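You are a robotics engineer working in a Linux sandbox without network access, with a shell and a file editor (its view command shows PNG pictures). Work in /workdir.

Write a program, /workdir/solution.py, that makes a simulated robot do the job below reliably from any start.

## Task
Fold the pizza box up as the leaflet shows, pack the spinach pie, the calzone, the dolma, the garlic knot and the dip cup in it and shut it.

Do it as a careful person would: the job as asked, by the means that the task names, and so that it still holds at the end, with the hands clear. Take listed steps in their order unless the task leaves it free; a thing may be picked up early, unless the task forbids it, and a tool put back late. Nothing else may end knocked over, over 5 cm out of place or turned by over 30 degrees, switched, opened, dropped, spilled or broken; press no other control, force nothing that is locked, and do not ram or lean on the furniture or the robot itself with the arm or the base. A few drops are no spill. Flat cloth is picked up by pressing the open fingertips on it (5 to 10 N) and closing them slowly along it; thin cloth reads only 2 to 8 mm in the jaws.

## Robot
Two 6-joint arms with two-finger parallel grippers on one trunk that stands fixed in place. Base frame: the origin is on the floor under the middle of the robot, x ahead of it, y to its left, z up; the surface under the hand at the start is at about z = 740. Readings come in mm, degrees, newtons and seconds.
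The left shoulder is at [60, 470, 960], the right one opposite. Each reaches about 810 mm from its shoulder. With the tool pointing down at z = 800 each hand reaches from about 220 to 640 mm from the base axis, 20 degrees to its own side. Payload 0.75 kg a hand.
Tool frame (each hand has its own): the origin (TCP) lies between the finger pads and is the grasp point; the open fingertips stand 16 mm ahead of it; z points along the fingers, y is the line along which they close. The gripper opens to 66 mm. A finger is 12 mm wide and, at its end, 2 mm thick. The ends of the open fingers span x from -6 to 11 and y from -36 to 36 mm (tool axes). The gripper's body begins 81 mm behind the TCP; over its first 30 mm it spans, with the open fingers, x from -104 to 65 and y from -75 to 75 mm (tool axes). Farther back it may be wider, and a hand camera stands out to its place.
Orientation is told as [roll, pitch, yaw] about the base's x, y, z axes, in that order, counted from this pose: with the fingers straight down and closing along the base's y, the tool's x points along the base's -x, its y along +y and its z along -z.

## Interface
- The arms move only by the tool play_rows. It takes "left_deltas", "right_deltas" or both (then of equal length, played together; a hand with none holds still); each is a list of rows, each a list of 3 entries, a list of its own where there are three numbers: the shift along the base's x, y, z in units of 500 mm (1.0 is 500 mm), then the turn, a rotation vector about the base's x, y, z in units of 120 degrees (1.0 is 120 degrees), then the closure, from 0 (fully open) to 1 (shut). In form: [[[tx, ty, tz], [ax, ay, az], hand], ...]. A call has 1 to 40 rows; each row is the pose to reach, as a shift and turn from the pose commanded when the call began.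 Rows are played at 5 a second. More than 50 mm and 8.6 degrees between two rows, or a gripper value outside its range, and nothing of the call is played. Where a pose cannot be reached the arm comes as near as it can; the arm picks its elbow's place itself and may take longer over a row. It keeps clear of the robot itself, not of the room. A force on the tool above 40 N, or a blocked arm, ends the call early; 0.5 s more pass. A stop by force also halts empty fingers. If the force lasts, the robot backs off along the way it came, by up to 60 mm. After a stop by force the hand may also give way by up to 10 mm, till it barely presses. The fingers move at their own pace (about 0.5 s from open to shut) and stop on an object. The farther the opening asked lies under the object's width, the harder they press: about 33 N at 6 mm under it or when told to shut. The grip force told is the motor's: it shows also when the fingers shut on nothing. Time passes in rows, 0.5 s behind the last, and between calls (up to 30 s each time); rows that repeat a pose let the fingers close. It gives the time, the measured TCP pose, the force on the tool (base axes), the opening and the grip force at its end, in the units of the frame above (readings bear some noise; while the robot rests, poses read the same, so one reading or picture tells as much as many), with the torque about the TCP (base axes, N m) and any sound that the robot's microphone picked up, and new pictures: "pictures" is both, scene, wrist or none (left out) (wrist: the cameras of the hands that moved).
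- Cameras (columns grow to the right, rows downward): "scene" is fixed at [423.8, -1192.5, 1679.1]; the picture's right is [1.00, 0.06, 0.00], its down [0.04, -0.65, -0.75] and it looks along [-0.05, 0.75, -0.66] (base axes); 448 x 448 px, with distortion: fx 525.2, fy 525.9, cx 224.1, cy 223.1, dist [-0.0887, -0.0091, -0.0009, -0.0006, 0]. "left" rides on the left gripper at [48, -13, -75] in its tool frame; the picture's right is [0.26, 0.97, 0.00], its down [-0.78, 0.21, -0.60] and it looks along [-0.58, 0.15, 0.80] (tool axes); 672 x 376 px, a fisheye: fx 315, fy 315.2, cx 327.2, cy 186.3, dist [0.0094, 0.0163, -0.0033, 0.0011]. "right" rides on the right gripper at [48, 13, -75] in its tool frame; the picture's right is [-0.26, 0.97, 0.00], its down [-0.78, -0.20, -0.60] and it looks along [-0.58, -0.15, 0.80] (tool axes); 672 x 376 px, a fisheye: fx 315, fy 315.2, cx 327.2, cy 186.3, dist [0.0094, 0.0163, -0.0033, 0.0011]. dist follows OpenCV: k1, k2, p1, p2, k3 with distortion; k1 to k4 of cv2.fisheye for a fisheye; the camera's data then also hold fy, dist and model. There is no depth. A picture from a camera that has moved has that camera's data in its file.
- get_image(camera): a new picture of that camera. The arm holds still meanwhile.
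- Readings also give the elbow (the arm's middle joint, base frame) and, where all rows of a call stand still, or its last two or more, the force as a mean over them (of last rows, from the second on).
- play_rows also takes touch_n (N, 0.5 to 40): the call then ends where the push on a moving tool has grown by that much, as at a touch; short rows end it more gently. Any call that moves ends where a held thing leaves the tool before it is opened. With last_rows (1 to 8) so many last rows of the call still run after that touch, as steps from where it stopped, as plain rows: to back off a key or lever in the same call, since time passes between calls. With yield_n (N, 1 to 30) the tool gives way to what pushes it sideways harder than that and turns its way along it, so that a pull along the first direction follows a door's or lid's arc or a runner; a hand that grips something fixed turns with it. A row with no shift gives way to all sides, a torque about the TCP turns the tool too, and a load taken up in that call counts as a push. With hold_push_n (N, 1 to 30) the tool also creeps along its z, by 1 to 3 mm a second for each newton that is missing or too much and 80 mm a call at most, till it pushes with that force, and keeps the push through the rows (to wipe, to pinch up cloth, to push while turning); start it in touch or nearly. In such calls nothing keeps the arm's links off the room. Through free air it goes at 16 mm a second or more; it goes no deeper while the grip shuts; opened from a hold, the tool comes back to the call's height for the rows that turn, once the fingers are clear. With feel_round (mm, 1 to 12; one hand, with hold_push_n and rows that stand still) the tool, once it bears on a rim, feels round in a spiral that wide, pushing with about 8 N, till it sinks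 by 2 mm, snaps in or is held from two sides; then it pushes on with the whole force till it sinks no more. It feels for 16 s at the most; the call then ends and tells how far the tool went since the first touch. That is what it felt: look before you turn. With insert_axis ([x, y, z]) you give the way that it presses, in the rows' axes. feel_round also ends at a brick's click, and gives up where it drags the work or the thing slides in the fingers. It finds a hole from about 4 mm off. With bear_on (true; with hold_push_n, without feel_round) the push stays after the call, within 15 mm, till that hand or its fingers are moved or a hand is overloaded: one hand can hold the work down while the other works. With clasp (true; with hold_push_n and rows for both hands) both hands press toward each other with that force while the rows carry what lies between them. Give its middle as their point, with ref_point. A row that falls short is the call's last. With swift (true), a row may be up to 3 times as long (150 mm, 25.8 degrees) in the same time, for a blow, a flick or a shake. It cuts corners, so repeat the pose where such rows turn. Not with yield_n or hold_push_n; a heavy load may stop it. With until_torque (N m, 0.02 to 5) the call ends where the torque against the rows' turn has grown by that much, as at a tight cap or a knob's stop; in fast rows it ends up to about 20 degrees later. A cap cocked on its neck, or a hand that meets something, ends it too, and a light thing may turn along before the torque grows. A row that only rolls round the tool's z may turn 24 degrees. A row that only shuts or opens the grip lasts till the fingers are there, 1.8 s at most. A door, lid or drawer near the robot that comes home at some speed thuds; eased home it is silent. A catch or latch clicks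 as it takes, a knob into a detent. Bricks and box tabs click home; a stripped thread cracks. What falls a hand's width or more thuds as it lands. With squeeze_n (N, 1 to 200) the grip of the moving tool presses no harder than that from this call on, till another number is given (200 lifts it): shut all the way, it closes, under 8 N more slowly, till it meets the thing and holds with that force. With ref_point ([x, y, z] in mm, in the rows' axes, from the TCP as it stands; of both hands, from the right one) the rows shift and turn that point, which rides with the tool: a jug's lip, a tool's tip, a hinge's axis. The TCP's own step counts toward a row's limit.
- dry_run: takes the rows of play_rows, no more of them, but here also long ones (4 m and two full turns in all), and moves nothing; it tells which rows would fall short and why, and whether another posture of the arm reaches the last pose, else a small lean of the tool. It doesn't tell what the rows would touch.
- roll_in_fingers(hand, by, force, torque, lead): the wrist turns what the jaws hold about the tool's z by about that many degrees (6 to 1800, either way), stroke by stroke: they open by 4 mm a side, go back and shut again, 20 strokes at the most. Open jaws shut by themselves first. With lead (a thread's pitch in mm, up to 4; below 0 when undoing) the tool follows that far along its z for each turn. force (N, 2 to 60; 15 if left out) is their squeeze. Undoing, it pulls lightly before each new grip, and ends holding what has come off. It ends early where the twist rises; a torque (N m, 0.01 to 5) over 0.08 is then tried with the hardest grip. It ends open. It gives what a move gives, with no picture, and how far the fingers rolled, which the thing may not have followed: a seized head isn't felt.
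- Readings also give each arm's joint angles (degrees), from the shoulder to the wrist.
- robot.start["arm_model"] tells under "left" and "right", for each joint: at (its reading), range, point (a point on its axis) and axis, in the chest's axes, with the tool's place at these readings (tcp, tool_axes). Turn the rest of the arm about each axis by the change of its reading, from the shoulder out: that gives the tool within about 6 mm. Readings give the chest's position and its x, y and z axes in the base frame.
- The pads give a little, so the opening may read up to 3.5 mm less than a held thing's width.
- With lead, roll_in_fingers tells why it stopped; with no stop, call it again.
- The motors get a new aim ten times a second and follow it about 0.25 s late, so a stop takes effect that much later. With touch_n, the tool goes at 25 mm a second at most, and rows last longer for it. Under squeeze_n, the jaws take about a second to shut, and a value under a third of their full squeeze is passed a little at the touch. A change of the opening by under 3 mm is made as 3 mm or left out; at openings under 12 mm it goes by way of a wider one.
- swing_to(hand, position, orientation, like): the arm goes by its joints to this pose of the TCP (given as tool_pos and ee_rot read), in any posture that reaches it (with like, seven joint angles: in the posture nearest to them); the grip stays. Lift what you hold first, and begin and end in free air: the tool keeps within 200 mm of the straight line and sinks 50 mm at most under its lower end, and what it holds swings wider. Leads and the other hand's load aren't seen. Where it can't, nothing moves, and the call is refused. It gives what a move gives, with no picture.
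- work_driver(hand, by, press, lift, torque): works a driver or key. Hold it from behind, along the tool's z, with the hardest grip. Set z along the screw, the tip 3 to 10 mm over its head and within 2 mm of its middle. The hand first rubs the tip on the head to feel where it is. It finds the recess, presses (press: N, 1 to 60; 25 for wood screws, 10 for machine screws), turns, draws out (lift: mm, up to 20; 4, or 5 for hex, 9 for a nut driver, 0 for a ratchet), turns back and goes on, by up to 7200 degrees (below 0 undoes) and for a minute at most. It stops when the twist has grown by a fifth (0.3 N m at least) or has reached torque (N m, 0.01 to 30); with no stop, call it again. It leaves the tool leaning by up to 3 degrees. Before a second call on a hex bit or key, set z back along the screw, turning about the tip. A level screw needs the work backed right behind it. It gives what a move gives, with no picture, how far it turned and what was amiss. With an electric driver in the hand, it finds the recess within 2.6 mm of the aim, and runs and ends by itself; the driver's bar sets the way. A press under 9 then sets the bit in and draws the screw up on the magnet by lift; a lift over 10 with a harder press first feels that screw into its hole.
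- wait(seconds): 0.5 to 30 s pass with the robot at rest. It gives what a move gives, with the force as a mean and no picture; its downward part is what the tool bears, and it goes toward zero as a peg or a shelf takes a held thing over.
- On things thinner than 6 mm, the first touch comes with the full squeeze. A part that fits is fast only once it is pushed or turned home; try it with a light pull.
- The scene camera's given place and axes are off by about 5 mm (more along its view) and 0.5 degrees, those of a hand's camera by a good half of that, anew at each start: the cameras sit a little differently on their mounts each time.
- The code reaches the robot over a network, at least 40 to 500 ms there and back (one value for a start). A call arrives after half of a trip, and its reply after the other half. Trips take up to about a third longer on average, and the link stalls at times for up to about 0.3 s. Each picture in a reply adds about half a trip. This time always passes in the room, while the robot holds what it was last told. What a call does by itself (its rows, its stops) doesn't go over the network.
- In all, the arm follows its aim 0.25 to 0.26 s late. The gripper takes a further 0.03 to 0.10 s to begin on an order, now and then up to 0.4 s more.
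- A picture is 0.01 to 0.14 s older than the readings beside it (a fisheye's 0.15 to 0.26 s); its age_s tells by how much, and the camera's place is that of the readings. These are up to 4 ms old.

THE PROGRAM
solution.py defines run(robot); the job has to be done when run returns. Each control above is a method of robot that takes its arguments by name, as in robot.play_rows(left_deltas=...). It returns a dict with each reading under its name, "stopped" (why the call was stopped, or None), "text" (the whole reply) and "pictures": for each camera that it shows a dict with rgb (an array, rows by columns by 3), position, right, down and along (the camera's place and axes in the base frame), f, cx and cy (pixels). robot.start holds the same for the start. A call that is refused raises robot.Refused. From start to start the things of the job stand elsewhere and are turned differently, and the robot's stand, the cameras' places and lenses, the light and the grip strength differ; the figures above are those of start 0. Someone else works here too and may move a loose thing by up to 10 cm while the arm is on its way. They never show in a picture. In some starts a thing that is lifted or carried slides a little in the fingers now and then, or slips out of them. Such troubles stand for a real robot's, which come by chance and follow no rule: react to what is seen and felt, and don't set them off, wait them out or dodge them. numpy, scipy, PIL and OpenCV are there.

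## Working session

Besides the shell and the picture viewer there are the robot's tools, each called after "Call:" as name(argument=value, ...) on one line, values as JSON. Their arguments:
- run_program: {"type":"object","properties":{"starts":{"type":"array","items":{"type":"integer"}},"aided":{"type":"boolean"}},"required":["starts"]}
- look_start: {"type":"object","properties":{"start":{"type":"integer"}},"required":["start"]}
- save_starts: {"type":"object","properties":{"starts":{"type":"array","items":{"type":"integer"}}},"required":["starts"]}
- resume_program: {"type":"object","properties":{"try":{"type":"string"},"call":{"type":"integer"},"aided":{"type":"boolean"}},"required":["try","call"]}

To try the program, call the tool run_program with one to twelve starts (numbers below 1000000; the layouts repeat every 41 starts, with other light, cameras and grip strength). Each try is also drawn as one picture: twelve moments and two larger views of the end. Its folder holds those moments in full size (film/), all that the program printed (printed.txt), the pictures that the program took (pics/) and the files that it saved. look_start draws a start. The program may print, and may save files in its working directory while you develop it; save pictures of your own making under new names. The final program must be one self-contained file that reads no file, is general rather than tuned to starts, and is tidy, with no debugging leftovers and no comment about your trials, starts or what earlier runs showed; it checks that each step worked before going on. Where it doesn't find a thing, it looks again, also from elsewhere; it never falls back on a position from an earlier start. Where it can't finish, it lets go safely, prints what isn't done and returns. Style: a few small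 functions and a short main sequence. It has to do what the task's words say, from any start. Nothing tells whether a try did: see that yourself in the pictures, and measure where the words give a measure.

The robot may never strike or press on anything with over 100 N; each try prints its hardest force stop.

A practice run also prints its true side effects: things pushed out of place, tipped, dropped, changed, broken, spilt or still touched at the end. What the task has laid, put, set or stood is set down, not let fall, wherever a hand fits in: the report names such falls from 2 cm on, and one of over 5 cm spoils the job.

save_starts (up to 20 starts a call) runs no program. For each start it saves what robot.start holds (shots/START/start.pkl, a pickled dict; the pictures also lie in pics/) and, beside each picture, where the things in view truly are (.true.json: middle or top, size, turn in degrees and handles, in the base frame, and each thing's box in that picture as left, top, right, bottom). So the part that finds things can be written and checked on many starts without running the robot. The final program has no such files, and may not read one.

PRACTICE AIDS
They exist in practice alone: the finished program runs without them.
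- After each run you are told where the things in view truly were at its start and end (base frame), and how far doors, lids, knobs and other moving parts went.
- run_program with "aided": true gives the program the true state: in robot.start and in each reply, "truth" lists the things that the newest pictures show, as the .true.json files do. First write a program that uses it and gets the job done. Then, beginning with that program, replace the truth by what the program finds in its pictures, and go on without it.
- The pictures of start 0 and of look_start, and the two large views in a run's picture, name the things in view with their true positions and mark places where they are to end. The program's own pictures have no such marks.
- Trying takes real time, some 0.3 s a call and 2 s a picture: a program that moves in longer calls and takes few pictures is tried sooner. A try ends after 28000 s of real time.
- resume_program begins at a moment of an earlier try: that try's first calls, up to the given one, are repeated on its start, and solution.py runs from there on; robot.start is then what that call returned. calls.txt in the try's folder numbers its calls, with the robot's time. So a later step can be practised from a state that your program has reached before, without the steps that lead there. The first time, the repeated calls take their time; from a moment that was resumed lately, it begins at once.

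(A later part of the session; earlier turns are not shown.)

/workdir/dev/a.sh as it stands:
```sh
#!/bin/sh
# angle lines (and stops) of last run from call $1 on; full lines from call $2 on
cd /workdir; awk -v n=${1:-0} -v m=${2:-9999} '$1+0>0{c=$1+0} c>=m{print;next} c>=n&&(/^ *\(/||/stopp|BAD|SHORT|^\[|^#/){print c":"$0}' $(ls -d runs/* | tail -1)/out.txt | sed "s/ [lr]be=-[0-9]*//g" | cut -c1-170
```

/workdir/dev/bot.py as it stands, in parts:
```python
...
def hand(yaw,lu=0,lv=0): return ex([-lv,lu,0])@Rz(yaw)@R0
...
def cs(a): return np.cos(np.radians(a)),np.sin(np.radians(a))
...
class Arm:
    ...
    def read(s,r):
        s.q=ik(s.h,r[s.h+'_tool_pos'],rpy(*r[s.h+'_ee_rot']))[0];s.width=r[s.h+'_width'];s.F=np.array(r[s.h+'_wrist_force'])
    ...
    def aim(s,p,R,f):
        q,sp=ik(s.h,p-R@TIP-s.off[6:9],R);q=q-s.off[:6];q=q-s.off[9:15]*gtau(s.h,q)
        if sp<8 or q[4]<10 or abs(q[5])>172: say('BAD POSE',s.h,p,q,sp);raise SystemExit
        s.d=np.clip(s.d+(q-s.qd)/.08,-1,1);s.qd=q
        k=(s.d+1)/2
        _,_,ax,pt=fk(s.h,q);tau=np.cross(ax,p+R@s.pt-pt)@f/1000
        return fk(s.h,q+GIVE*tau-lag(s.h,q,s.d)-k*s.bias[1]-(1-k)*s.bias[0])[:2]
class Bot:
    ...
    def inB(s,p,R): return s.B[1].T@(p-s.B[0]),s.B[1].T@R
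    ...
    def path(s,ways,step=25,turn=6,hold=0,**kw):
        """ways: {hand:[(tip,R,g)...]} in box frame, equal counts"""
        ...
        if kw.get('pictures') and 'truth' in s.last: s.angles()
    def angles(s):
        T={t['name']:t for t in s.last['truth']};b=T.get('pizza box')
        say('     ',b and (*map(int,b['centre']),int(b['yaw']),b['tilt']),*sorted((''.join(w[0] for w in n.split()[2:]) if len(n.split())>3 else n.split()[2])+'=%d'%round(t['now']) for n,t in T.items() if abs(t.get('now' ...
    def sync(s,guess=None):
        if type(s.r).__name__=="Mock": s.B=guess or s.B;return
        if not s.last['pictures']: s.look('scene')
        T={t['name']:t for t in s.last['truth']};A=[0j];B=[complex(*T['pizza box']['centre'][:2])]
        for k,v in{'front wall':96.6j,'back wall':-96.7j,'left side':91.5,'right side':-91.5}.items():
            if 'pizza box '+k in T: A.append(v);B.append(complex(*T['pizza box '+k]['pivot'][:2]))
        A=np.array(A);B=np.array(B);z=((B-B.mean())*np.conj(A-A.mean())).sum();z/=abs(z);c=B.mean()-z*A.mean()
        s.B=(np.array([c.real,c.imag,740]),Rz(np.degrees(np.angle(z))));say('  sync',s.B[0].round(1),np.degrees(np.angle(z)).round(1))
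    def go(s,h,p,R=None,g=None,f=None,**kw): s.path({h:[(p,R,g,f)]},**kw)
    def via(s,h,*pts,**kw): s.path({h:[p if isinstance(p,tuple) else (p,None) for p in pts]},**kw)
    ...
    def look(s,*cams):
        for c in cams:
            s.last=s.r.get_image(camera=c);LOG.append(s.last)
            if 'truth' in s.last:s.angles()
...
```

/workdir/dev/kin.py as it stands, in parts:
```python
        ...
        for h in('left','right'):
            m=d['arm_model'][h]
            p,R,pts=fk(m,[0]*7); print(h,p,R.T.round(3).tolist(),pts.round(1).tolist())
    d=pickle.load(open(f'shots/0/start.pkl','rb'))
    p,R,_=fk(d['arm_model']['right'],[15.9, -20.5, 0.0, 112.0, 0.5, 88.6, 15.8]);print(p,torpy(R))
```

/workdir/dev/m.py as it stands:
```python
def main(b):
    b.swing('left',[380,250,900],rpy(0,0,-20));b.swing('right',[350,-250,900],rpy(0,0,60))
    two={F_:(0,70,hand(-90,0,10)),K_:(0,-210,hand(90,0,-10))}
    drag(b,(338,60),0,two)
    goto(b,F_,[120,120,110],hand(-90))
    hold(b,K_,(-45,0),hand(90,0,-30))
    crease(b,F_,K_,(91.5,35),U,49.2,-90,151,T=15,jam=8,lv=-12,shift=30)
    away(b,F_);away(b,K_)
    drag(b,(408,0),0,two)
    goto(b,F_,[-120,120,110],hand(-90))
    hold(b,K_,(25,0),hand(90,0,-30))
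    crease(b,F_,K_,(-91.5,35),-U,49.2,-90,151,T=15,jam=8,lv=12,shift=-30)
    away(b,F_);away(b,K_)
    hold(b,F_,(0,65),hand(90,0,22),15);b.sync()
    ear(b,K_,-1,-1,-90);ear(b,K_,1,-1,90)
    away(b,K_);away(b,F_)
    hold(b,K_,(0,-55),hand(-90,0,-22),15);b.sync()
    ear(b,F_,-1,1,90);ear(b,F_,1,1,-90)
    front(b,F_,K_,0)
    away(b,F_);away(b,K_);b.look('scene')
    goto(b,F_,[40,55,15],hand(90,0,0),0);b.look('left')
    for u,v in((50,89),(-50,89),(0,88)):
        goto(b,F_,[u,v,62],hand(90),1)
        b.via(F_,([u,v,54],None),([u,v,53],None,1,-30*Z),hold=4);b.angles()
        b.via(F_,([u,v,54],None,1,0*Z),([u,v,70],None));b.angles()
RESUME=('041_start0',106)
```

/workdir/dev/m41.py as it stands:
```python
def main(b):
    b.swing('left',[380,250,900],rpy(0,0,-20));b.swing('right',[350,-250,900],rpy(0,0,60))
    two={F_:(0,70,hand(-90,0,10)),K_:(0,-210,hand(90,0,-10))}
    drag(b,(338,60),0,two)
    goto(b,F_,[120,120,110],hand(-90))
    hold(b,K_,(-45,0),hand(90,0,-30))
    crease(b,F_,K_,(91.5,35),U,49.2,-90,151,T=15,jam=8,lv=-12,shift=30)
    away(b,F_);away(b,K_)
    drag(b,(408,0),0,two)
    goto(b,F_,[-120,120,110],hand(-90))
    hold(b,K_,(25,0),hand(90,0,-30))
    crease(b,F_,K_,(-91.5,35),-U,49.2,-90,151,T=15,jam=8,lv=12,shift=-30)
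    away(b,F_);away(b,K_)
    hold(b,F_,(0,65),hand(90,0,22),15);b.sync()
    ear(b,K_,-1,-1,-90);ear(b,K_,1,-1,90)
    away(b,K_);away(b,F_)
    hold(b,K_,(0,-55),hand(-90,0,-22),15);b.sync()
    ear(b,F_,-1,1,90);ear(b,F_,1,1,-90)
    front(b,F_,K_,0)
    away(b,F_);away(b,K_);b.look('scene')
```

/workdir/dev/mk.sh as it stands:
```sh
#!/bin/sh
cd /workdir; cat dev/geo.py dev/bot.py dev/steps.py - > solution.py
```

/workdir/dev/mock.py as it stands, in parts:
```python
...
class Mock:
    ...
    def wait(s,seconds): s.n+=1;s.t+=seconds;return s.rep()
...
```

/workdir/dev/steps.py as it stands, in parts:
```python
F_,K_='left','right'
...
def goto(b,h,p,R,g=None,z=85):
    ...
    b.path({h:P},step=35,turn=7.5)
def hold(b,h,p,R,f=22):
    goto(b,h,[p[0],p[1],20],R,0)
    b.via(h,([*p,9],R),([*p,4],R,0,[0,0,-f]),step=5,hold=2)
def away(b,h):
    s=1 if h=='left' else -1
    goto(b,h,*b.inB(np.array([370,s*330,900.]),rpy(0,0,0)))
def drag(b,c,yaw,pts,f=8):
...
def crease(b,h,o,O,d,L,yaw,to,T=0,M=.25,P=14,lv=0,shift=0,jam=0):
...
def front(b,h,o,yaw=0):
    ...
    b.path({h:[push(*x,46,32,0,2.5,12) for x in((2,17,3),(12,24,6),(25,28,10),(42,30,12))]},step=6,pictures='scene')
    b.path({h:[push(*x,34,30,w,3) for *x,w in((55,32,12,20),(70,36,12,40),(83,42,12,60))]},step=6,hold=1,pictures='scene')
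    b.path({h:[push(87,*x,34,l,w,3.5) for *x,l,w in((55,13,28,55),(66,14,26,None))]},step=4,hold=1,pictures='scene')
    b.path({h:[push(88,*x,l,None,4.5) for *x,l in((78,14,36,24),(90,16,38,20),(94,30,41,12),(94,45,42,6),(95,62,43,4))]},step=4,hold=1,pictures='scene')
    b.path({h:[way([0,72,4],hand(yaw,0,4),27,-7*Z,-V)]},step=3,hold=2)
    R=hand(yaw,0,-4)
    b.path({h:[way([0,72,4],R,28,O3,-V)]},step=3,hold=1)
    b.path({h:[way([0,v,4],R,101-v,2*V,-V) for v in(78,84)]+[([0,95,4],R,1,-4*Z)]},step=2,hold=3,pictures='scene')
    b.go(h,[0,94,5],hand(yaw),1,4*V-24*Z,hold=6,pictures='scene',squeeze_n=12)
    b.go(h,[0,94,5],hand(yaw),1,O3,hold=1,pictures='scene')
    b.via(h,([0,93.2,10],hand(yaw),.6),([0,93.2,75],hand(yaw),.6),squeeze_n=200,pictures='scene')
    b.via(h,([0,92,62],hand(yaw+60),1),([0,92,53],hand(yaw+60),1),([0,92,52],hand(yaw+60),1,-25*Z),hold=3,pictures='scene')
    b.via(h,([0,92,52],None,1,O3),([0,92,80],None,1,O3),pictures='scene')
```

View /workdir/dev/v.png

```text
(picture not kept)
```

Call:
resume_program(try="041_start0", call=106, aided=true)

```text
start 0: the program ran to its end; ended at 402 s after 11 calls; force stops 1, the hardest at 43 N; side effects: none; picture: runs/043_start0/film.png
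truly, at the start (base frame, mm): pizza box middle [398.0, -18.0, 741.0], turned 173.0 degrees; spinach pie middle [447.0, 289.0, 751.0], turned -113.0 degrees; pizza box inside top [398.0, -20.0, 743.0], turned 173.0 degrees; calzone middle [420.0, 380.0, 751.0], turned -29.0 degrees; dolma middle [316.0, -420.0, 750.0], turned 179.0 degrees; garlic knot middle [314.0, -585.0, 751.0], turned -111.0 degrees; dip cup middle [571.0, 173.0, 752.0], turned -172.0 degrees; pizza box right front ear middle [299.0, 118.0, 741.0], turned to -0.0 degrees (shut 90.0, open 0.0); pizza box front wall middle [414.0, 102.0, 741.0], turned to -0.0 degrees (shut 90.0, open 0.0); pizza box wall top middle [417.0, 130.0, 741.0], turned to -0.0 degrees (shut 90.0, open 0.0); pizza box inner wall middle [421.0, 157.0, 741.0], turned to 0.0 degrees (shut 90.0, open 0.0); pizza box right side middle [283.0, -3.0, 741.0], turned to 0.0 degrees (shut 90.0, open 0.0); pizza box left front ear middle [529.0, 88.0, 741.0], turned to -0.0 degrees (shut 90.0, open 0.0); pizza box left side middle [513.0, -33.0, 741.0], turned to 0.0 degrees (shut 90.0, open 0.0); pizza box right back ear middle [267.0, -123.0, 741.0], turned to 0.0 degrees (shut 90.0, open 0.0); pizza box back wall middle [382.0, -138.0, 741.0], turned to -0.0 degrees (shut 90.0, open 0.0)
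truly, at the end (base frame, mm): pizza box middle [407.0, 16.0, 742.0], turned 179.0 degrees; spinach pie middle [447.0, 289.0, 751.0], turned -113.0 degrees; pizza box inside top [407.0, 15.0, 743.0], turned 179.0 degrees; calzone middle [420.0, 380.0, 751.0], turned -29.0 degrees; dolma middle [316.0, -420.0, 750.0], turned 179.0 degrees; garlic knot middle [314.0, -585.0, 751.0], turned -111.0 degrees; dip cup middle [571.0, 173.0, 752.0], turned -172.0 degrees; pizza box wall top middle [409.0, 110.0, 792.0], turned to 70.3 degrees (shut 90.0, open 0.0); pizza box inner wall middle [409.0, 105.0, 769.0], turned to 106.0 degrees (shut 90.0, open 0.0); pizza box front wall middle [409.0, 113.0, 766.0], turned to 89.6 degrees (shut 90.0, open 0.0); pizza box left front ear middle [471.0, 109.0, 766.0], turned to 89.6 degrees (shut 90.0, open 0.0); pizza box left side middle [499.0, 15.0, 766.0], turned to 89.7 degrees (shut 90.0, open 0.0); pizza box right side middle [316.0, 18.0, 766.0], turned to 90.1 degrees (shut 90.0, open 0.0); pizza box lid flap middle [400.0, -332.0, 742.0], turned to 0.3 degrees (shut 90.0, open 0.0); pizza box left back ear middle [470.0, -84.0, 766.0], turned to 77.1 degrees (shut 90.0, open 0.0); pizza box lid middle [402.0, -221.0, 741.0], turned to 0.1 degrees (shut 90.0, open 0.0)
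truly, parts that move: pizza box right front ear turns from 90 (shut) to 0 (open) degrees: -0 at the start, -0 to -0 on the way, -0 at the end; pizza box front wall turns from 90 (shut) to 0 (open) degrees: -0 at the start, -0 to 89.7 on the way, 89.6 at the end; pizza box wall top turns from 90 (shut) to 0 (open) degrees: -0 at the start, -0 to 71.1 on the way, 70.3 at the end; pizza box inner wall turns from 90 (shut) to 0 (open) degrees: 0 at the start, 0 to 107.6 on the way, 106 at the end; pizza box right side turns from 90 (shut) to 0 (open) degrees: 0 at the start, 0 to 90.1 on the way, 90.1 at the end; pizza box left front ear turns from 90 (shut) to 0 (open) degrees: -0 at the start, -0 to 89.6 on the way, 89.6 at the end; pizza box left side turns from 90 (shut) to 0 (open) degrees: 0 at the start, 0 to 89.8 on the way, 89.7 at the end; pizza box right back ear turns from 90 (shut) to 0 (open) degrees: 0 at the start, 0 to 70.4 on the way, 70.4 at the end
```

```bash
cd /workdir; dev/a.sh 108 108
```

```text
109 l [50 89 62.] e [-0.4 1.9 -0.4] F [ 0 -1 1.] w 0.0 
110 l [50 89 53.] e [-0.2 2.3 0.2] F [ 4 -3 36.] w 0.0 
  (408, 15, 742, 179, 0) fw=90 iw=107 lbe=77 lfe=90 ls=90 rs=90 wt=71
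111 l [50 89 70.] e [1.1 0.8 0.8] F [ 4 -4 -3.] w 0.0 
  (408, 16, 741, 179, 0) fw=90 iw=107 lbe=77 lfe=90 ls=90 rs=90 wt=70
112 l [-50 89 62.] e [-0.8 -1.9 1.5] F [ 1 -1 2.] w 0.0 
113 l [-53 88 54.] e [0 0 0.] F [-1 2 0.] w 0.0 stopped in row 13 (left hand): the force on the tool passed its limit at 43 N (the readings are from after the stop); the 
  (408, 15, 741, 179, 0) fw=90 iw=107 lfe=90 ls=90 rbe=70 rs=90 wt=70
114 l [-50 89 70.] e [ 2.9 -2.6 7.8] F [ 1 -0 -4.] w 0.0 
  (408, 15, 741, 179, 0) fw=90 iw=106 lfe=90 ls=90 rbe=70 rs=90 wt=70
115 l [-0 88 62.] e [ 5.1 -0.3 7.3] F [-1 2 2.] w 0.0 
116 l [-0 88 53.] e [3.8 0.9 0.5] F [ 7 -6 32.] w 0.0 
  (408, 15, 742, 179, 0) fw=90 iw=106 lbe=77 lfe=90 ls=90 rs=90 wt=71
117 l [-0 88 70.] e [ 6.7 -2.1 8 ] F [ 1 -1 -3.] w 0.0 
  (407, 16, 742, 179, 0) fw=90 iw=106 lbe=77 lfe=90 ls=90 rs=90 wt=70
```

```bash
cd /workdir; python - <<'E'
import pickle
t=pickle.load(open('runs/040_start0/log.pkl','rb'))
for i in range(70,81): r=t[i];print(i+1,r.get('left_width'),r.get('left_gripper_force'),r.get('time'),[l for l in r['text'].split('\n') if 'hear' in l], [k for k in r if 'hear' in k or 'sound' in k])
t=pickle.load(open('runs/041_start0/tape.pkl','rb'))
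for i in list(range(57,62))+list(range(96,103)): r=t[i][1];print(i,r.get('left_width'),r.get('left_gripper_force'),r.get('right_width'),r.get('right_gripper_force'),r.get('time'))
E
```

```text
71 25.3 6.7 268.8 [] []
72 18.2 4.5 270.7 [] []
73 17.9 4.6 271.9 [] []
74 8.3 33.0 273.9 [] []
75 8.1 32.5 276.0 [] []
76 8.7 33.3 277.9 [] []
77 8.1 32.3 280.3 [] []
78 8.7 11.9 283.2 ['heard: click, click'] ['heard']
79 8.7 11.9 286.0 [] []
80 32.7 0.0 287.7 [] []
81 32.7 0.0 290.2 [] []
57 65.5 0.1 16.8 0.1 183.8
58 65.5 0.2 2.1 16.7 186.1
59 65.5 0.1 2.5 17.6 193.6
60 65.5 0.1 2.5 17.3 198.5
61 65.5 0.0 16.8 0.1 202.9
96 26.9 1.6 66.0 0.0 336.4
97 27.4 3.2 66.0 0.1 338.0
98 8.5 24.0 66.0 0.0 340.6
99 8.3 23.7 66.0 0.1 344.1
100 8.3 23.5 66.0 0.1 347.1
101 26.2 0.0 66.0 0.1 348.8
102 0.0 23.9 66.0 0.0 354.6
```

```bash
cd /workdir; python - <<'E'
import pickle
t=pickle.load(open('runs/041_start0/tape.pkl','rb'))
print([(i,r.get('left_width'),r.get('left_gripper_force')) for i,(n,r) in enumerate(t) if (r.get('left_gripper_force') or 0)>3])
t=pickle.load(open('runs/043_start0/tape.pkl','rb'))
print([(i,r.get('left_width'),r.get('left_gripper_force')) for i,(n,r) in enumerate(t) if i>103 and (r.get('left_gripper_force') or 0)>3])
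t=pickle.load(open('runs/040_start0/log.pkl','rb'))
print([(i+1,r.get('left_width'),r.get('left_gripper_force')) for i,r in enumerate(t) if (r.get('left_gripper_force') or 0)>3]); print(t[77]['heard'], list(t[77]))
t=pickle.load(open('runs/041_start0/tape.pkl','rb'))
for i in (98,99): print(t[i][1]['text'][-400:]); print()
E
```

```text
[(15, 60.0, 6.7), (16, 60.0, 5.9), (21, 61.0, 6.4), (22, 21.4, 4.9), (23, 21.4, 4.3), (40, 60.0, 6.4), (41, 60.0, 6.8), (46, 61.9, 7.4), (75, 2.1, 17.2), (76, 2.8, 17.0), (77, 2.5, 16.0), (81, 2.3, 17.1), (82, 2.3, 17.1), (83, 2.3, 17.2), (88, 60.0, 6.9), (91, 0.0, 25.3), (92, 0.0, 26.6), (97, 27.4, 3.2), (98, 8.5, 24.0), (99, 8.3, 23.7), (100, 8.3, 23.5), (102, 0.0, 23.9), (103, 0.0, 23.2), (104, 0.0, 23.4), (105, 0.0, 23.7)]
[(104, 0.0, 23.4), (105, 0.0, 23.7), (109, 0.0, 25.4), (110, 0.0, 25.3), (111, 0.0, 26.0), (112, 0.0, 25.2)]
[(15, 59.8, 5.9), (16, 60.0, 7.0), (36, 60.0, 6.5), (50, 0.0, 26.2), (51, 0.0, 25.6), (55, 2.3, 17.1), (56, 2.3, 16.5), (61, 59.6, 6.4), (64, 0.0, 26.7), (65, 0.0, 26.2), (71, 25.3, 6.7), (72, 18.2, 4.5), (73, 17.9, 4.6), (74, 8.3, 33.0), (75, 8.1, 32.5), (76, 8.7, 33.3), (77, 8.1, 32.3), (78, 8.7, 11.9), (79, 8.7, 11.9)]
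click, click ['stopped', 'text', 'time', 'left_tool_pos', 'left_ee_rot', 'left_wrist_force', 'left_mean force', 'left_wrist_torque', 'left_width', 'left_gripper_force', 'left_joint angles', 'left_elbow', 'right_tool_pos', 'right_ee_rot', 'right_wrist_force', 'right_mean force', 'right_wrist_torque', 'right_width', 'right_gripper_force', 'right_joint angles', 'right_elbow', "left joints allow a turn about the tool's z of", 'chest position', 'chest axes', 'heard', 'truth', 'pictures', 'cmd']
]
right_mean force: [-1.45, -1.5, 20.07]
right_wrist_torque: [0.02, -0.19, 0.03]
right_width: 66.0
right_gripper_force: 0.0
right_joint angles: [42.6, 45.6, 0.0, 82.1, 28.9, 42.9, 117.8]
right_elbow: [248.2, -297.0, 1127.0]
left joints allow a turn about the tool's z of: [220.0, -130.0]
chest position: [-0.1, 0.0, 960.0]
chest axes: [[1.0, 0.0, 0.0003], [0.0, 1.0, 0.0001], [-0.0003, -0.0001, 1.0]]

4]
right_mean force: [-0.27, 0.16, 18.43]
right_wrist_torque: [0.04, 0.0, 0.08]
right_width: 66.0
right_gripper_force: 0.1
right_joint angles: [42.6, 45.6, 0.0, 82.0, 28.9, 42.9, 117.8]
right_elbow: [248.2, -297.0, 1127.0]
left joints allow a turn about the tool's z of: [210.0, -130.0]
chest position: [-0.1, -0.1, 960.0]
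chest axes: [[1.0, 0.0, 0.0003], [0.0, 1.0, 0.0002], [-0.0003, -0.0002, 1.0]]
```

```bash
cd /workdir; cp dev/m41.py dev/m.py; python - <<'E'
s=open('dev/steps.py').read()
i=s.index("    b.go(h,[0,94,5],hand(yaw),1,4*V-24*Z")
s=s[:i]+'''    for l in(-10,8,-10,8,-10):
        b.go(h,[0,94,5],hand(yaw,0,l),1,-10*Z,turn=3,hold=2);b.angles()
        if l<0 and 'heard' in b.last: break
    b.via(h,([0,93.2,10],hand(yaw),.6,O3),([0,93.2,75],hand(yaw),.6));b.angles()
    b.via(h,([0,91,62],hand(yaw+60),1),([0,91,53],hand(yaw+60),1),([0,91,52],hand(yaw+60),1,-22*Z),hold=3);b.angles()
    b.via(h,([0,92,52],None,1,O3),([0,92,80],None,1,O3));b.angles()
'''
open('dev/steps.py','w').write(s)
E
echo "RESUME=('041_start0',98)" >> dev/m.py; dev/mk.sh < dev/m.py
```

```text
(no output)
```

Call:
resume_program(try="041_start0", call=98, aided=true)

```text
start 0: the program ran to its end; ended at 370 s after 9 calls; force stops 0; side effects: none; picture: runs/044_start0/film.png
truly, at the start (base frame, mm): pizza box middle [398.0, -18.0, 741.0], turned 173.0 degrees; spinach pie middle [447.0, 289.0, 751.0], turned -113.0 degrees; pizza box inside top [398.0, -20.0, 743.0], turned 173.0 degrees; calzone middle [420.0, 380.0, 751.0], turned -29.0 degrees; dolma middle [316.0, -420.0, 750.0], turned 179.0 degrees; garlic knot middle [314.0, -585.0, 751.0], turned -111.0 degrees; dip cup middle [571.0, 173.0, 752.0], turned -172.0 degrees; pizza box right front ear middle [299.0, 118.0, 741.0], turned to -0.0 degrees (shut 90.0, open 0.0); pizza box front wall middle [414.0, 102.0, 741.0], turned to -0.0 degrees (shut 90.0, open 0.0); pizza box wall top middle [417.0, 130.0, 741.0], turned to -0.0 degrees (shut 90.0, open 0.0); pizza box inner wall middle [421.0, 157.0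, 741.0], turned to 0.0 degrees (shut 90.0, open 0.0); pizza box right side middle [283.0, -3.0, 741.0], turned to 0.0 degrees (shut 90.0, open 0.0); pizza box left front ear middle [529.0, 88.0, 741.0], turned to -0.0 degrees (shut 90.0, open 0.0); pizza box left side middle [513.0, -33.0, 741.0], turned to 0.0 degrees (shut 90.0, open 0.0); pizza box right back ear middle [267.0, -123.0, 741.0], turned to 0.0 degrees (shut 90.0, open 0.0); pizza box back wall middle [382.0, -138.0, 741.0], turned to -0.0 degrees (shut 90.0, open 0.0)
truly, at the end (base frame, mm): pizza box middle [408.0, 15.0, 741.0], turned 178.0 degrees; spinach pie middle [447.0, 289.0, 751.0], turned -113.0 degrees; pizza box inside top [408.0, 13.0, 743.0], turned 178.0 degrees; calzone middle [420.0, 380.0, 751.0], turned -29.0 degrees; dolma middle [316.0, -420.0, 750.0], turned 179.0 degrees; garlic knot middle [314.0, -585.0, 751.0], turned -111.0 degrees; dip cup middle [571.0, 173.0, 752.0], turned -172.0 degrees; pizza box lid flap middle [399.0, -334.0, 742.0], turned to 0.3 degrees (shut 90.0, open 0.0); pizza box lid middle [401.0, -222.0, 742.0], turned to -0.1 degrees (shut 90.0, open 0.0); pizza box right lid wing middle [295.0, -223.0, 742.0], turned to 0.2 degrees (shut 90.0, open 0.0); pizza box left lid wing middle [508.0, -229.0, 742.0], turned to 0.3 degrees (shut 90.0, open 0.0); pizza box wall top middle [410.0, 108.0, 790.0], turned to 91.7 degrees (shut 90.0, open 0.0); pizza box front wall middle [410.0, 112.0, 766.0], turned to 89.4 degrees (shut 90.0, open 0.0); pizza box right front ear middle [348.0, 110.0, 766.0], turned to 89.6 degrees (shut 90.0, open 0.0); pizza box inner wall middle [410.0, 104.0, 766.0], turned to 87.5 degrees (shut 90.0, open 0.0); pizza box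 left front ear middle [473.0, 106.0, 766.0], turned to 89.6 degrees (shut 90.0, open 0.0)
truly, parts that move: pizza box right front ear turns from 90 (shut) to 0 (open) degrees: -0 at the start, -70.1 to 145.4 on the way, 89.6 at the end; pizza box front wall turns from 90 (shut) to 0 (open) degrees: -0 at the start, -0 to 90.6 on the way, 89.4 at the end; pizza box wall top turns from 90 (shut) to 0 (open) degrees: -0 at the start, -0 to 97.7 on the way, 91.7 at the end; pizza box inner wall turns from 90 (shut) to 0 (open) degrees: 0 at the start, -1.3 to 109.5 on the way, 87.5 at the end; pizza box right side turns from 90 (shut) to 0 (open) degrees: 0 at the start, 0 to 158.2 on the way, 90.2 at the end; pizza box left front ear turns from 90 (shut) to 0 (open) degrees: -0 at the start, -32 to 145.2 on the way, 89.6 at the end; pizza box left side turns from 90 (shut) to 0 (open) degrees: 0 at the start, 0 to 147.7 on the way, 90 at the end; pizza box right back ear turns from 90 (shut) to 0 (open) degrees: 0 at the start, -70 to 145.7 on the way, 70.4 at the end
```

```bash
cd /workdir; dev/a.sh 99 99
```

```text
99 l [ 0 94 5.] e [-1.1 -0.9 -0.2] F [-6 7 11.] w 10.6 
  (408, 14, 741, 178, 0) fw=90 iw=102 lbe=77 lfe=90 rbe=70 rfe=90 rs=90 wt=78
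100 l [ 0 94 5.] e [-2.9 -2.4 -1.6] F [ 10 -12 2.] w 9.9 
  (407, 15, 741, 179, 0) fw=90 iw=103 lbe=77 lfe=90 rbe=70 rfe=90 rs=90 wt=77
# heard: click, click
101 l [ 0 94 5.] e [-2.1 -0.3 -0.7] F [-9 10 15.] w 11.3 
  (408, 15, 741, 179, 0) fw=91 iw=100 lbe=77 lfe=90 rbe=70 rfe=90 rs=90 wt=81
102 l [-0 93 75.] e [-1.2 -1 -1.2] F [ 0 -0 -3.] w 26.2 
  (408, 15, 741, 178, 0) fw=90 iw=98 lbe=77 lfe=90 rbe=70 rfe=90 rs=90 wt=80
103 l [-0 91 52.] e [-0.6 -0.6 -0.8] F [ 1 -1 23.] w 0.0 
  (408, 15, 741, 178, 0) fw=89 iw=88 lbe=77 lfe=90 rbe=70 rfe=90 rs=90 wt=92
104 l [ 0 92 80.] e [1.1 0.2 0.6] F [ 0 -1 -4.] w 0.0 
  (408, 15, 741, 178, 0) fw=89 iw=88 lbe=77 lfe=90 rbe=70 rfe=90 rs=90 wt=92
105 l [-44 315 160.] e [ 2 -0.7 0.1] F [ 5 -2 -0.] w 0.0 
106 r [ -28 -345 160.] e [-0.7 -1.3 -0.2] F [ 4 3 -1.] w 66.0 
  (408, 15, 741, 178, 0) fw=89 iw=88 lfe=90 rfe=90 wt=92
```

```bash
cd /workdir; cat > dev/tr.py <<'E'
import pickle,sys,glob
# tr.py run from to names...
t=pickle.load(open(glob.glob('/workdir/runs/%03d*/tape.pkl'%int(sys.argv[1]))[0],'rb'))
for i in range(int(sys.argv[2]),min(len(t),int(sys.argv[3])+1)):
    r=t[i][1];T={''.join(w[0] for w in x['name'].split()[2:]):x for x in r.get('truth',[])}
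    print(i,t[i][0][:4],*['%s=%.0f'%(k,T[k]['now']) for k in sys.argv[4:] if k in T and 'now' in T[k]],r.get('heard',''),end=' | ')
E
python dev/tr.py 41 60 74 lbe rbe
```

```text
60 wait rbe=146  | 61 play rbe=85  | 62 play lbe=-15  | 63 play lbe=-15  | 64 play lbe=-5  | 65 play lbe=142  | 66 wait lbe=143  | 67 play lbe=83  | 68 play rbe=85  | 69 play  | 70 play lbe=83 rbe=85  | 71 play lbe=78 rbe=72  | 72 get_ lbe=78 rbe=72  | 73 play lbe=78 rbe=72  | 74 play lbe=78 rbe=72  | 
```

View /workdir/runs/041_start0/film/07_265s.png

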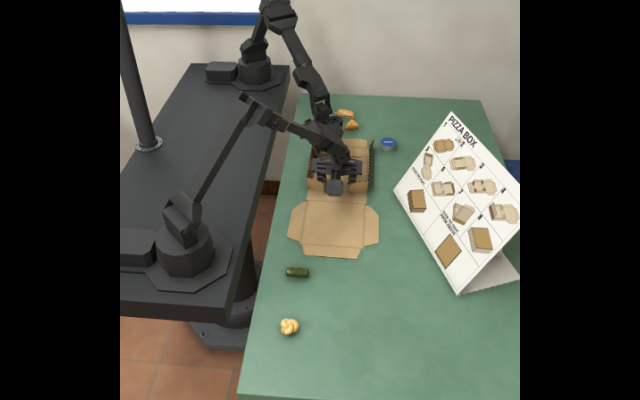

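```bash
cd /workdir; python - <<'E'
import pickle
r=pickle.load(open('shots/0/start.pkl','rb'))
for j in r['arm_model']['left']['joints'] if 'joints' in r['arm_model']['left'] else [r['arm_model']['left']]: print(j if not isinstance(j,dict) else {k:j[k] for k in j if k in('range','at')} or list(j))
s=open('dev/steps.py').read()
s=s.replace("def hold(b,h,p,R,f=22):\n    goto(b,h,[p[0],p[1],20],R,0)\n    b.via(h,([*p,9],R),([*p,4],R,0,[0,0,-f]),step=5,hold=2)","def hold(b,h,p,R,f=22,g=0):\n    goto(b,h,[p[0],p[1],20],R,g)\n    b.via(h,([*p,9],R),([*p,4],R,g,[0,0,-f]),step=5,hold=2)")
s+='''def lidpt(a,l,r,off=0):
    d=lambda x:np.array([0,-cs(x)[0],cs(x)[1]])
    return np.array([0,-96.7,1.5])+49*d(a)+r*d(a+l)+off*d(a+l+90)
def raise_lid(b,h):
    def way(t,g): 
        l=min(t*.44,11);return (lidpt(t-l,l,181,20),hand(0,0,t*.9),g,0*Z)
    goto(b,h,way(0,0)[0]+30*Z,hand(0),.35)
    b.path({h:[way(0,.35)]},step=10);b.path({h:[way(0,1)]},hold=4,squeeze_n=15)
    b.path({h:[way(t,1) for t in(10,20,30,40,50)]},hold=1);b.angles();b.wait(4)
    p,R,_,_=way(24,1)
    b.path({h:[way(35,1),way(24,1)]+[way(24,.5)]*3+[(p-45*R[:,2],R,.5)]},squeeze_n=200,pictures='scene')
def shut(b,h,o):
    def way(a,l,r=158,lean=-45,f=0):
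        R=hand(90,0,lean);up=-R[:,0]
        p=lidpt(a,l,183,-1.5)+25*R[:,2] if a+l<45 else lidpt(a,l,r,-1.5)
        return (p-6*up*np.clip((135-a-l)/30,-1,1),R,.2,f*Z)
    R=hand(90,0,-45)
    goto(b,h,[0,-350,22],R,.2)
    b.via(h,([0,-310,22],R),way(12,8),step=10);b.angles()
    for A in([(a,11) for a in(20,35,50,65,80,90)],[(90,20),(90,32,152)]): b.path({h:[way(*x) for x in A]},step=12,pictures='scene')
    p,Q=b.inB(*b.a[o].want)
    b.via(o,(p,Q,None,0*Z),(p-30*Q[:,2],Q),(p-70*Q[:,2]+25*V,Q),(p-70*Q[:,2]+110*V,Q));b.angles()
    for x in((88,45,145,-42),(85,60,135,-35),(84,72,127,-30),(84,80,122,-27),(84,88,118,-25),(84,96,115,-22,-5),(90,90,125,-20,-10)): b.path({h:[way(*x)]},step=6,hold=1);b.angles()
    b.wait(15);b.look('scene')
    p,Q=b.inB(*b.a[h].want)
    b.via(h,(p,Q,None,0*Z),(p+10*Z,Q));b.angles()
    b.via(h,(p+40*Z,Q));b.angles()
    b.via(h,(p+[0,-150,150],Q));b.wait(5);b.look('scene')
'''
open('dev/steps.py','w').write(s)
m=open('dev/m41.py').read()+'''    drag(b,(378,150),0,{F_:(0,20,hand(-90,0,10)),K_:(0,-230,hand(90,0,-10))})
    for s in(1,-1):
        away(b,K_)
        hold(b,F_,(-s*40,-230),hand(-90,0,28))
        crease(b,K_,F_,(s*87,-255),s*U,39.5,-90,150,T=15,M=.23,P=16,lv=s*12,shift=-s*10);b.sync()
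    away(b,K_)
    hold(b,F_,(0,-190),hand(-90,0,24),g=.4)
    crease(b,K_,F_,(0,-328.5),-V,40,0,160,T=15,M=.22,P=16);b.sync()
    away(b,K_);away(b,F_)
    drag(b,(400,20),0,{F_:(0,20,hand(-90,0,10)),K_:(0,-220,hand(90,0,-10))})
    hold(b,F_,(0,40),hand(90,0,33),15,1)
    raise_lid(b,K_)
    shut(b,K_,F_)
RESUME=('044_start0',107)
'''
open('dev/m.py','w').write(m)
E
dev/mk.sh < dev/m.py; python dev/mock.py | awk '$2>104||!/^call/'; tail -2 runs/044_start0/calls.txt; python -c "
import pickle;print(len(pickle.load(open('/workdir/runs/044_start0/tape.pkl','rb'))))"
```

```text
{'at': [52.99, 22.03, 0.0, 75.92, 0.17, 83.04, 52.73], 'range': [[-175.0, 175.0], [-104.0, 70.0], [0.0, 0.0], [2.0, 178.0], [-175.0, 175.0], [-105.0, 126.0], [-175.0, 175.0]]}
106 369.5 s play_rows
107 369.8 s get_image
108Traceback (most recent call last):
  File "/workdir/dev/mock.py", line 44, in <module>
    import os;os.chdir('/tmp');m=Mock();runpy.run_path('/workdir/solution.py')['run'](m)
                                        ~~~~~~~~~~~~~~~~~~~~~~~~~~~~~~~~~~~~~~~~~~~~~^^^
  File "/workdir/solution.py", line 224, in run
    try: main(b)
         ~~~~^^^
  File "/workdir/solution.py", line 391, in main
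    front(b,F_,K_,0)
    ~~~~~^^^^^^^^^^^
  File "/workdir/solution.py", line 340, in front
    b.go(h,[0,94,5],hand(yaw,0,l),1,-10*Z,turn=3,hold=2);b.angles()
                                                         ~~~~~~~~^^
  File "/workdir/solution.py", line 178, in angles
    T={t['name']:t for t in s.last['truth']};b=T.get('pizza box')
                            ~~~~~~^^^^^^^^^
KeyError: 'truth'
```

```bash
cd /workdir; sed -i "s/^    def angles(s):/    def angles(s):\n        if 'truth' not in s.last: return/" dev/bot.py; dev/mk.sh < dev/m.py; python dev/mock.py | awk '$2>108||!/^call/'
```

```text
call 116 {'low body left': 16}
call 120 {'low body left': 17, 'hands': 4}
call 121 {'hands': 3}
call 122 {'hands': 13, 'low body left': 16}
call 126 {'low body left': 17, 'hands': 13}
call 127 {'hands': 6, 'low body left': 17}
call 130 {'low body left': 16}
call 132 {'low body left': 20}
call 133 {'low body left': 13}
call 137 {'hands': 1, 'low body left': 8}
call 138 {'hands': 1}
call 139 {'hands': 2, 'low body left': 9}
call 143 {'hands': 1, 'low body left': 8}
call 144 {'hands': 1, 'low body left': 8}
call 147 {'hands': 6, 'low body left': 12}
call 149 {'low body left': 17}
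call 150 {'low body left': 23}
call 154 {'low body left': 24, 'hands': 5}
call 155 {'hands': 4}
call 156 {'hands': 15, 'low body left': 23}
call 160 {'low body left': 24, 'hands': 9}
call 161 {'hands': 6, 'low body left': 24}
call 164 {'hands': 11, 'low body left': 23}
call 166 {'low body left': 27}
call 174 {'low body left': 44}
call 175 {'low body left': 15}
call 182 {'low body right': 39}
call 183 {'low body right': 39}
call 186 {'low body left': 18}
[] 200 calls 527 s
```

Call:
resume_program(try="044_start0", call=107, aided=true)

```text
start 0: the program ran to its end; ended at 458 s after 24 calls; force stops 0; side effects: side box lid is still touched; picture: runs/045_start0/film.png
truly, at the start (base frame, mm): pizza box middle [398.0, -18.0, 741.0], turned 173.0 degrees; spinach pie middle [447.0, 289.0, 751.0], turned -113.0 degrees; pizza box inside top [398.0, -20.0, 743.0], turned 173.0 degrees; calzone middle [420.0, 380.0, 751.0], turned -29.0 degrees; dolma middle [316.0, -420.0, 750.0], turned 179.0 degrees; garlic knot middle [314.0, -585.0, 751.0], turned -111.0 degrees; dip cup middle [571.0, 173.0, 752.0], turned -172.0 degrees; pizza box right front ear middle [299.0, 118.0, 741.0], turned to -0.0 degrees (shut 90.0, open 0.0); pizza box front wall middle [414.0, 102.0, 741.0], turned to -0.0 degrees (shut 90.0, open 0.0); pizza box wall top middle [417.0, 130.0, 741.0], turned to -0.0 degrees (shut 90.0, open 0.0); pizza box inner wall middle [421.0, 157.0, 741.0], turned to 0.0 degrees (shut 90.0, open 0.0); pizza box right side middle [283.0, -3.0, 741.0], turned to 0.0 degrees (shut 90.0, open 0.0); pizza box left front ear middle [529.0, 88.0, 741.0], turned to -0.0 degrees (shut 90.0, open 0.0); pizza box left side middle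 [513.0, -33.0, 741.0], turned to 0.0 degrees (shut 90.0, open 0.0); pizza box right back ear middle [267.0, -123.0, 741.0], turned to 0.0 degrees (shut 90.0, open 0.0); pizza box back wall middle [382.0, -138.0, 741.0], turned to -0.0 degrees (shut 90.0, open 0.0)
truly, at the end (base frame, mm): pizza box middle [393.0, 127.0, 742.0], turned 180.0 degrees; spinach pie middle [447.0, 289.0, 751.0], turned -113.0 degrees; pizza box inside top [393.0, 126.0, 743.0], turned 180.0 degrees; calzone middle [420.0, 380.0, 751.0], turned -29.0 degrees; dolma middle [316.0, -420.0, 750.0], turned 179.0 degrees; garlic knot middle [314.0, -585.0, 751.0], turned -111.0 degrees; dip cup middle [571.0, 173.0, 752.0], turned -172.0 degrees; pizza box lid middle [392.0, -110.0, 741.0], turned to 0.1 degrees (shut 90.0, open 0.0); pizza box right lid wing middle [286.0, -113.0, 742.0], turned to 0.4 degrees (shut 90.0, open 0.0); pizza box back wall middle [393.0, 6.0, 741.0], turned to -0.1 degrees (shut 90.0, open 0.0); pizza box right back ear middle [327.0, 25.0, 766.0], turned to 70.4 degrees (shut 90.0, open 0.0); pizza box left lid wing middle [479.0, -114.0, 761.0], turned to 91.2 degrees (shut 90.0, open 0.0); pizza box lid flap middle [391.0, -221.0, 742.0], turned to 0.4 degrees (shut 90.0, open 0.0); pizza box left back ear middle [457.0, 28.0, 766.0], turned to 77.1 degrees (shut 90.0, open 0.0); pizza box right side middle [302.0, 128.0, 766.0], turned to 90.1 degrees (shut 90.0, open 0.0); pizza box left side middle [485.0, 127.0, 766.0], turned to 89.9 degrees (shut 90.0, open 0.0)
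truly, parts that move: pizza box right front ear turns from 90 (shut) to 0 (open) degrees: -0 at the start, -0 to -0 on the way, -0 at the end; pizza box front wall turns from 90 (shut) to 0 (open) degrees: -0 at the start, -0 to 90.6 on the way, 89.4 at the end; pizza box wall top turns from 90 (shut) to 0 (open) degrees: -0 at the start, -0 to 91.7 on the way, 91.6 at the end; pizza box inner wall turns from 90 (shut) to 0 (open) degrees: 0 at the start, 0 to 109.5 on the way, 87.5 at the end; pizza box right side turns from 90 (shut) to 0 (open) degrees: 0 at the start, 0 to 90.2 on the way, 90.1 at the end; pizza box left front ear turns from 90 (shut) to 0 (open) degrees: -0 at the start, -0 to -0 on the way, -0 at the end; pizza box left side turns from 90 (shut) to 0 (open) degrees: 0 at the start, 0 to 90 on the way, 89.9 at the end; pizza box right back ear turns from 90 (shut) to 0 (open) degrees: 0 at the start, 0 to 70.4 on the way, 70.4 at the end
```

```bash
cd /workdir; dev/a.sh 108 180 | sed -E 's/ (fw|iw|lfe|rfe|ls|rs|wt)=[0-9-]*//g'
```

```text
113:  (391, 130, 741, -180, 0) rbe=70
121:  (393, 128, 742, 180, 0) lbe=77 llw=33 rbe=70
122:  (393, 128, 742, 180, 0) lbe=77 llw=13 rbe=70
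127:  (393, 128, 742, 180, 0) lbe=77 llw=152 rbe=70
127:  (393, 128, 742, 180, 0) lbe=77 llw=152 rbe=70
130:  (393, 127, 742, 180, 0) lbe=77 llw=91 rbe=70
131:BAD POSE left [ 432.25 -102.77 760 ] [ 52.91 72.98 24.58 16.93 60.8 -45.78] 4.9050792835590755
```

```bash
cd /workdir; python - <<'E'
m=open('dev/m.py').read()
m=m.replace("""        away(b,K_)
        hold(b,F_,(-s*40,-230)""","""        away(b,K_)
        if s<0: drag(b,(385,175),0,{F_:(0,20,hand(-90,0,10)),K_:(0,-240,hand(90,0,-20))});away(b,K_)
        hold(b,F_,(-s*40,-230)""").replace("('044_start0',107)","('045_start0',131)")
open('dev/m.py','w').write(m)
E
sed -i 's/if sp<8 or q\[4\]<10/if sp<8 or q[1]>69.5 or q[4]>125 or q[4]<10/' dev/bot.py; tail -1 runs/045_start0/calls.txt
dev/mk.sh < dev/m.py; python dev/mock.py | tail -1
```

```text
131 457.5 s play_rows
[] 207 calls 541 s
```

Call:
resume_program(try="045_start0", call=131, aided=true)

```text
start 0: the program ran to its end; ended at 721 s after 75 calls; force stops 0; side effects: none; picture: runs/046_start0/film.png
truly, at the start (base frame, mm): pizza box middle [398.0, -18.0, 741.0], turned 173.0 degrees; spinach pie middle [447.0, 289.0, 751.0], turned -113.0 degrees; pizza box inside top [398.0, -20.0, 743.0], turned 173.0 degrees; calzone middle [420.0, 380.0, 751.0], turned -29.0 degrees; dolma middle [316.0, -420.0, 750.0], turned 179.0 degrees; garlic knot middle [314.0, -585.0, 751.0], turned -111.0 degrees; dip cup middle [571.0, 173.0, 752.0], turned -172.0 degrees; pizza box right front ear middle [299.0, 118.0, 741.0], turned to -0.0 degrees (shut 90.0, open 0.0); pizza box front wall middle [414.0, 102.0, 741.0], turned to -0.0 degrees (shut 90.0, open 0.0); pizza box wall top middle [417.0, 130.0, 741.0], turned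 to -0.0 degrees (shut 90.0, open 0.0); pizza box inner wall middle [421.0, 157.0, 741.0], turned to 0.0 degrees (shut 90.0, open 0.0); pizza box right side middle [283.0, -3.0, 741.0], turned to 0.0 degrees (shut 90.0, open 0.0); pizza box left front ear middle [529.0, 88.0, 741.0], turned to -0.0 degrees (shut 90.0, open 0.0); pizza box left side middle [513.0, -33.0, 741.0], turned to 0.0 degrees (shut 90.0, open 0.0); pizza box right back ear middle [267.0, -123.0, 741.0], turned to 0.0 degrees (shut 90.0, open 0.0); pizza box back wall middle [382.0, -138.0, 741.0], turned to -0.0 degrees (shut 90.0, open 0.0)
truly, at the end (base frame, mm): pizza box middle [409.0, 58.0, 742.0], turned 179.0 degrees; spinach pie middle [447.0, 289.0, 751.0], turned -113.0 degrees; pizza box inside top [409.0, 56.0, 743.0], turned 179.0 degrees; calzone middle [420.0, 380.0, 751.0], turned -29.0 degrees; dolma middle [316.0, -420.0, 750.0], turned 179.0 degrees; garlic knot middle [314.0, -585.0, 751.0], turned -111.0 degrees; dip cup middle [571.0, 173.0, 752.0], turned -172.0 degrees; pizza box wall top middle [411.0, 151.0, 790.0], turned to 94.8 degrees (shut 90.0, open 0.0); pizza box front wall middle [411.0, 155.0, 766.0], turned to 89.5 degrees (shut 90.0, open 0.0); pizza box inner wall middle [411.0, 147.0, 766.0], turned to 84.3 degrees (shut 90.0, open 0.0); pizza box left back ear middle [472.0, -43.0, 766.0], turned to 77.1 degrees (shut 90.0, open 0.0); pizza box left side middle [501.0, 56.0, 766.0], turned to 89.8 degrees (shut 90.0, open 0.0); pizza box right back ear middle [341.0, -43.0, 766.0], turned to 71.3 degrees (shut 90.0, open 0.0); pizza box right side middle [318.0, 60.0, 766.0], turned to 89.7 degrees (shut 90.0, open 0.0); pizza box left lid wing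 middle [495.0, -175.0, 788.0], turned to 79.4 degrees (shut 90.0, open 0.0); pizza box lid middle [404.0, -175.0, 769.0], turned to 18.0 degrees (shut 90.0, open 0.0)
truly, parts that move: pizza box right front ear turns from 90 (shut) to 0 (open) degrees: -0 at the start, -0 to -0 on the way, -0 at the end; pizza box front wall turns from 90 (shut) to 0 (open) degrees: -0 at the start, -0 to 89.5 on the way, 89.5 at the end; pizza box wall top turns from 90 (shut) to 0 (open) degrees: -0 at the start, -0 to 95 on the way, 94.8 at the end; pizza box inner wall turns from 90 (shut) to 0 (open) degrees: 0 at the start, 0 to 87.7 on the way, 84.3 at the end; pizza box right side turns from 90 (shut) to 0 (open) degrees: 0 at the start, 0 to 90.2 on the way, 89.7 at the end; pizza box left front ear turns from 90 (shut) to 0 (open) degrees: -0 at the start, -0 to 89.6 on the way, 89.6 at the end; pizza box left side turns from 90 (shut) to 0 (open) degrees: 0 at the start, 0 to 90 on the way, 89.8 at the end; pizza box right back ear turns from 90 (shut) to 0 (open) degrees: 0 at the start, 0 to 71.3 on the way, 71.3 at the end
```

```bash
cd /workdir; dev/a.sh 131 186 | sed -E 's/ (fw|iw|lfe|rfe|ls|rs|wt)=[0-9-]*//g'
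```

```text
137:  (389, 167, 742, -180, 0) llw=91
145:  (390, 165, 742, -179, 0) lbe=77 llw=80 rbe=70 rlw=26
146:  (390, 165, 742, -179, 0) lbe=77 llw=79 rbe=70 rlw=8
151:  (391, 165, 742, -179, 0) lbe=77 llw=79 rbe=70 rlw=147
151:  (391, 165, 742, -179, 0) lbe=77 llw=79 rbe=70 rlw=150
154:  (391, 165, 742, -179, 0) lbe=77 llw=79 rbe=70 rlw=90
162:  (394, 164, 742, -179, 0) lbe=77 lf=31 llw=79 rbe=70 rlw=90
163:  (394, 164, 742, -179, 0) lbe=77 lf=12 llw=79 rbe=70 rlw=90
168:  (394, 164, 742, -179, 0) lbe=77 lf=168 llw=79 rbe=70 rlw=90
168:  (394, 164, 742, -179, 0) lbe=77 lf=170 llw=79 rbe=70 rlw=90
171:  (394, 163, 742, -179, 0) lbe=77 lf=102 llw=79 rbe=70 rlw=90
179:  (412, 40, 742, 179, 0) lf=102 llw=79 rlw=90
185:  (412, 43, 750, 179, 5) lf=86 lid=37 llw=79
187 r [ -0 -285 147.] e [-0 2.6 -0 ] F [ 1 0 -3.] w 32.9 
  (411, 46, 746, 179, 3) lf=88 lid=13 llw=79
188 r [ -0 -350 22.] e [-2.5 -0.7 -1.1] F [-3 0 2.] w 52.9 
189 r [ -0 -304 51.] e [-0.5 -1.3 -0.4] F [ 4 1 -6.] w 52.9 
  (410, 49, 742, 179, 0) lf=88 lid=19 llw=79
190 r [ 0 -72 202.] e [0.7 0.6 0.9] F [-4 -4 -0.] w 52.9 
  (410, 49, 741, 179, 0) lbe=77 rbe=71
191 r [ -0 -19 178.] e [-1.5 -0.2 0.3] F [-5 -5 -0.] w 52.9 
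  (410, 49, 741, 179, 0) lbe=77 rbe=71
192 l [ 0 188 63.] e [ 1.6 -0.1 -0.9] F [ 5 -2 -4.] w 0.0 
  (409, 58, 742, 179, 0) lbe=77 rbe=71
193 r [ 0 -1 157.] e [-0.7 -1 0.4] F [-4 -5 1.] w 52.9 
  (409, 58, 742, 179, 0) lbe=77 rbe=71
194 r [ 0 10 130.] e [0.4 0.3 0.3] F [-6 -5 0.] w 52.9 
  (409, 58, 742, 179, 0) lbe=77 rbe=71
195 r [ 0 17 105.] e [ 0.6 0.4 -0.5] F [-6 -7 0.] w 52.9 
  (409, 58, 742, 179, 0) lbe=77 rbe=71
196 r [-0 20 88.] e [1.1 0.7 1.1] F [-6 -7 0.] w 52.9 
  (409, 58, 742, 179, 0) lbe=77 rbe=71
197 r [-0 20 71.] e [1 1.4 0.1] F [-7 -8 1.] w 52.9 
  (409, 58, 742, 179, 0) lbe=77 rbe=71
198 r [-0 19 54.] e [-1.1 -2.5 -9.8] F [-6 -9 0.] w 52.9 
  (409, 58, 742, 179, 0) lbe=77 rbe=71
199 r [-0 34 54.] e [ -4.4 -6.3 -20.2] F [-7 -9 2.] w 52.9 
  (409, 58, 742, 179, 0) lbe=77 rbe=71
  (409, 58, 742, 179, 0) lbe=77 rbe=71
202 r [-0 34 64.] e [0.4 0.9 0.1] F [ 5 8 -3.] w 52.9 
  (409, 58, 742, 179, 0) lbe=77 rbe=71
203 r [-0 34 94.] e [-0.7 0.1 -0.9] F [ 1 1 -4.] w 52.9 
  (409, 58, 742, 179, 0) lbe=77 rbe=71
204 r [ -0 -116 204.] e [ 3.2 -0.8 -0.1] F [ 6 6 -1.] w 52.9 
  (409, 58, 742, 179, 0) lbe=77 llw=79 rbe=71
```

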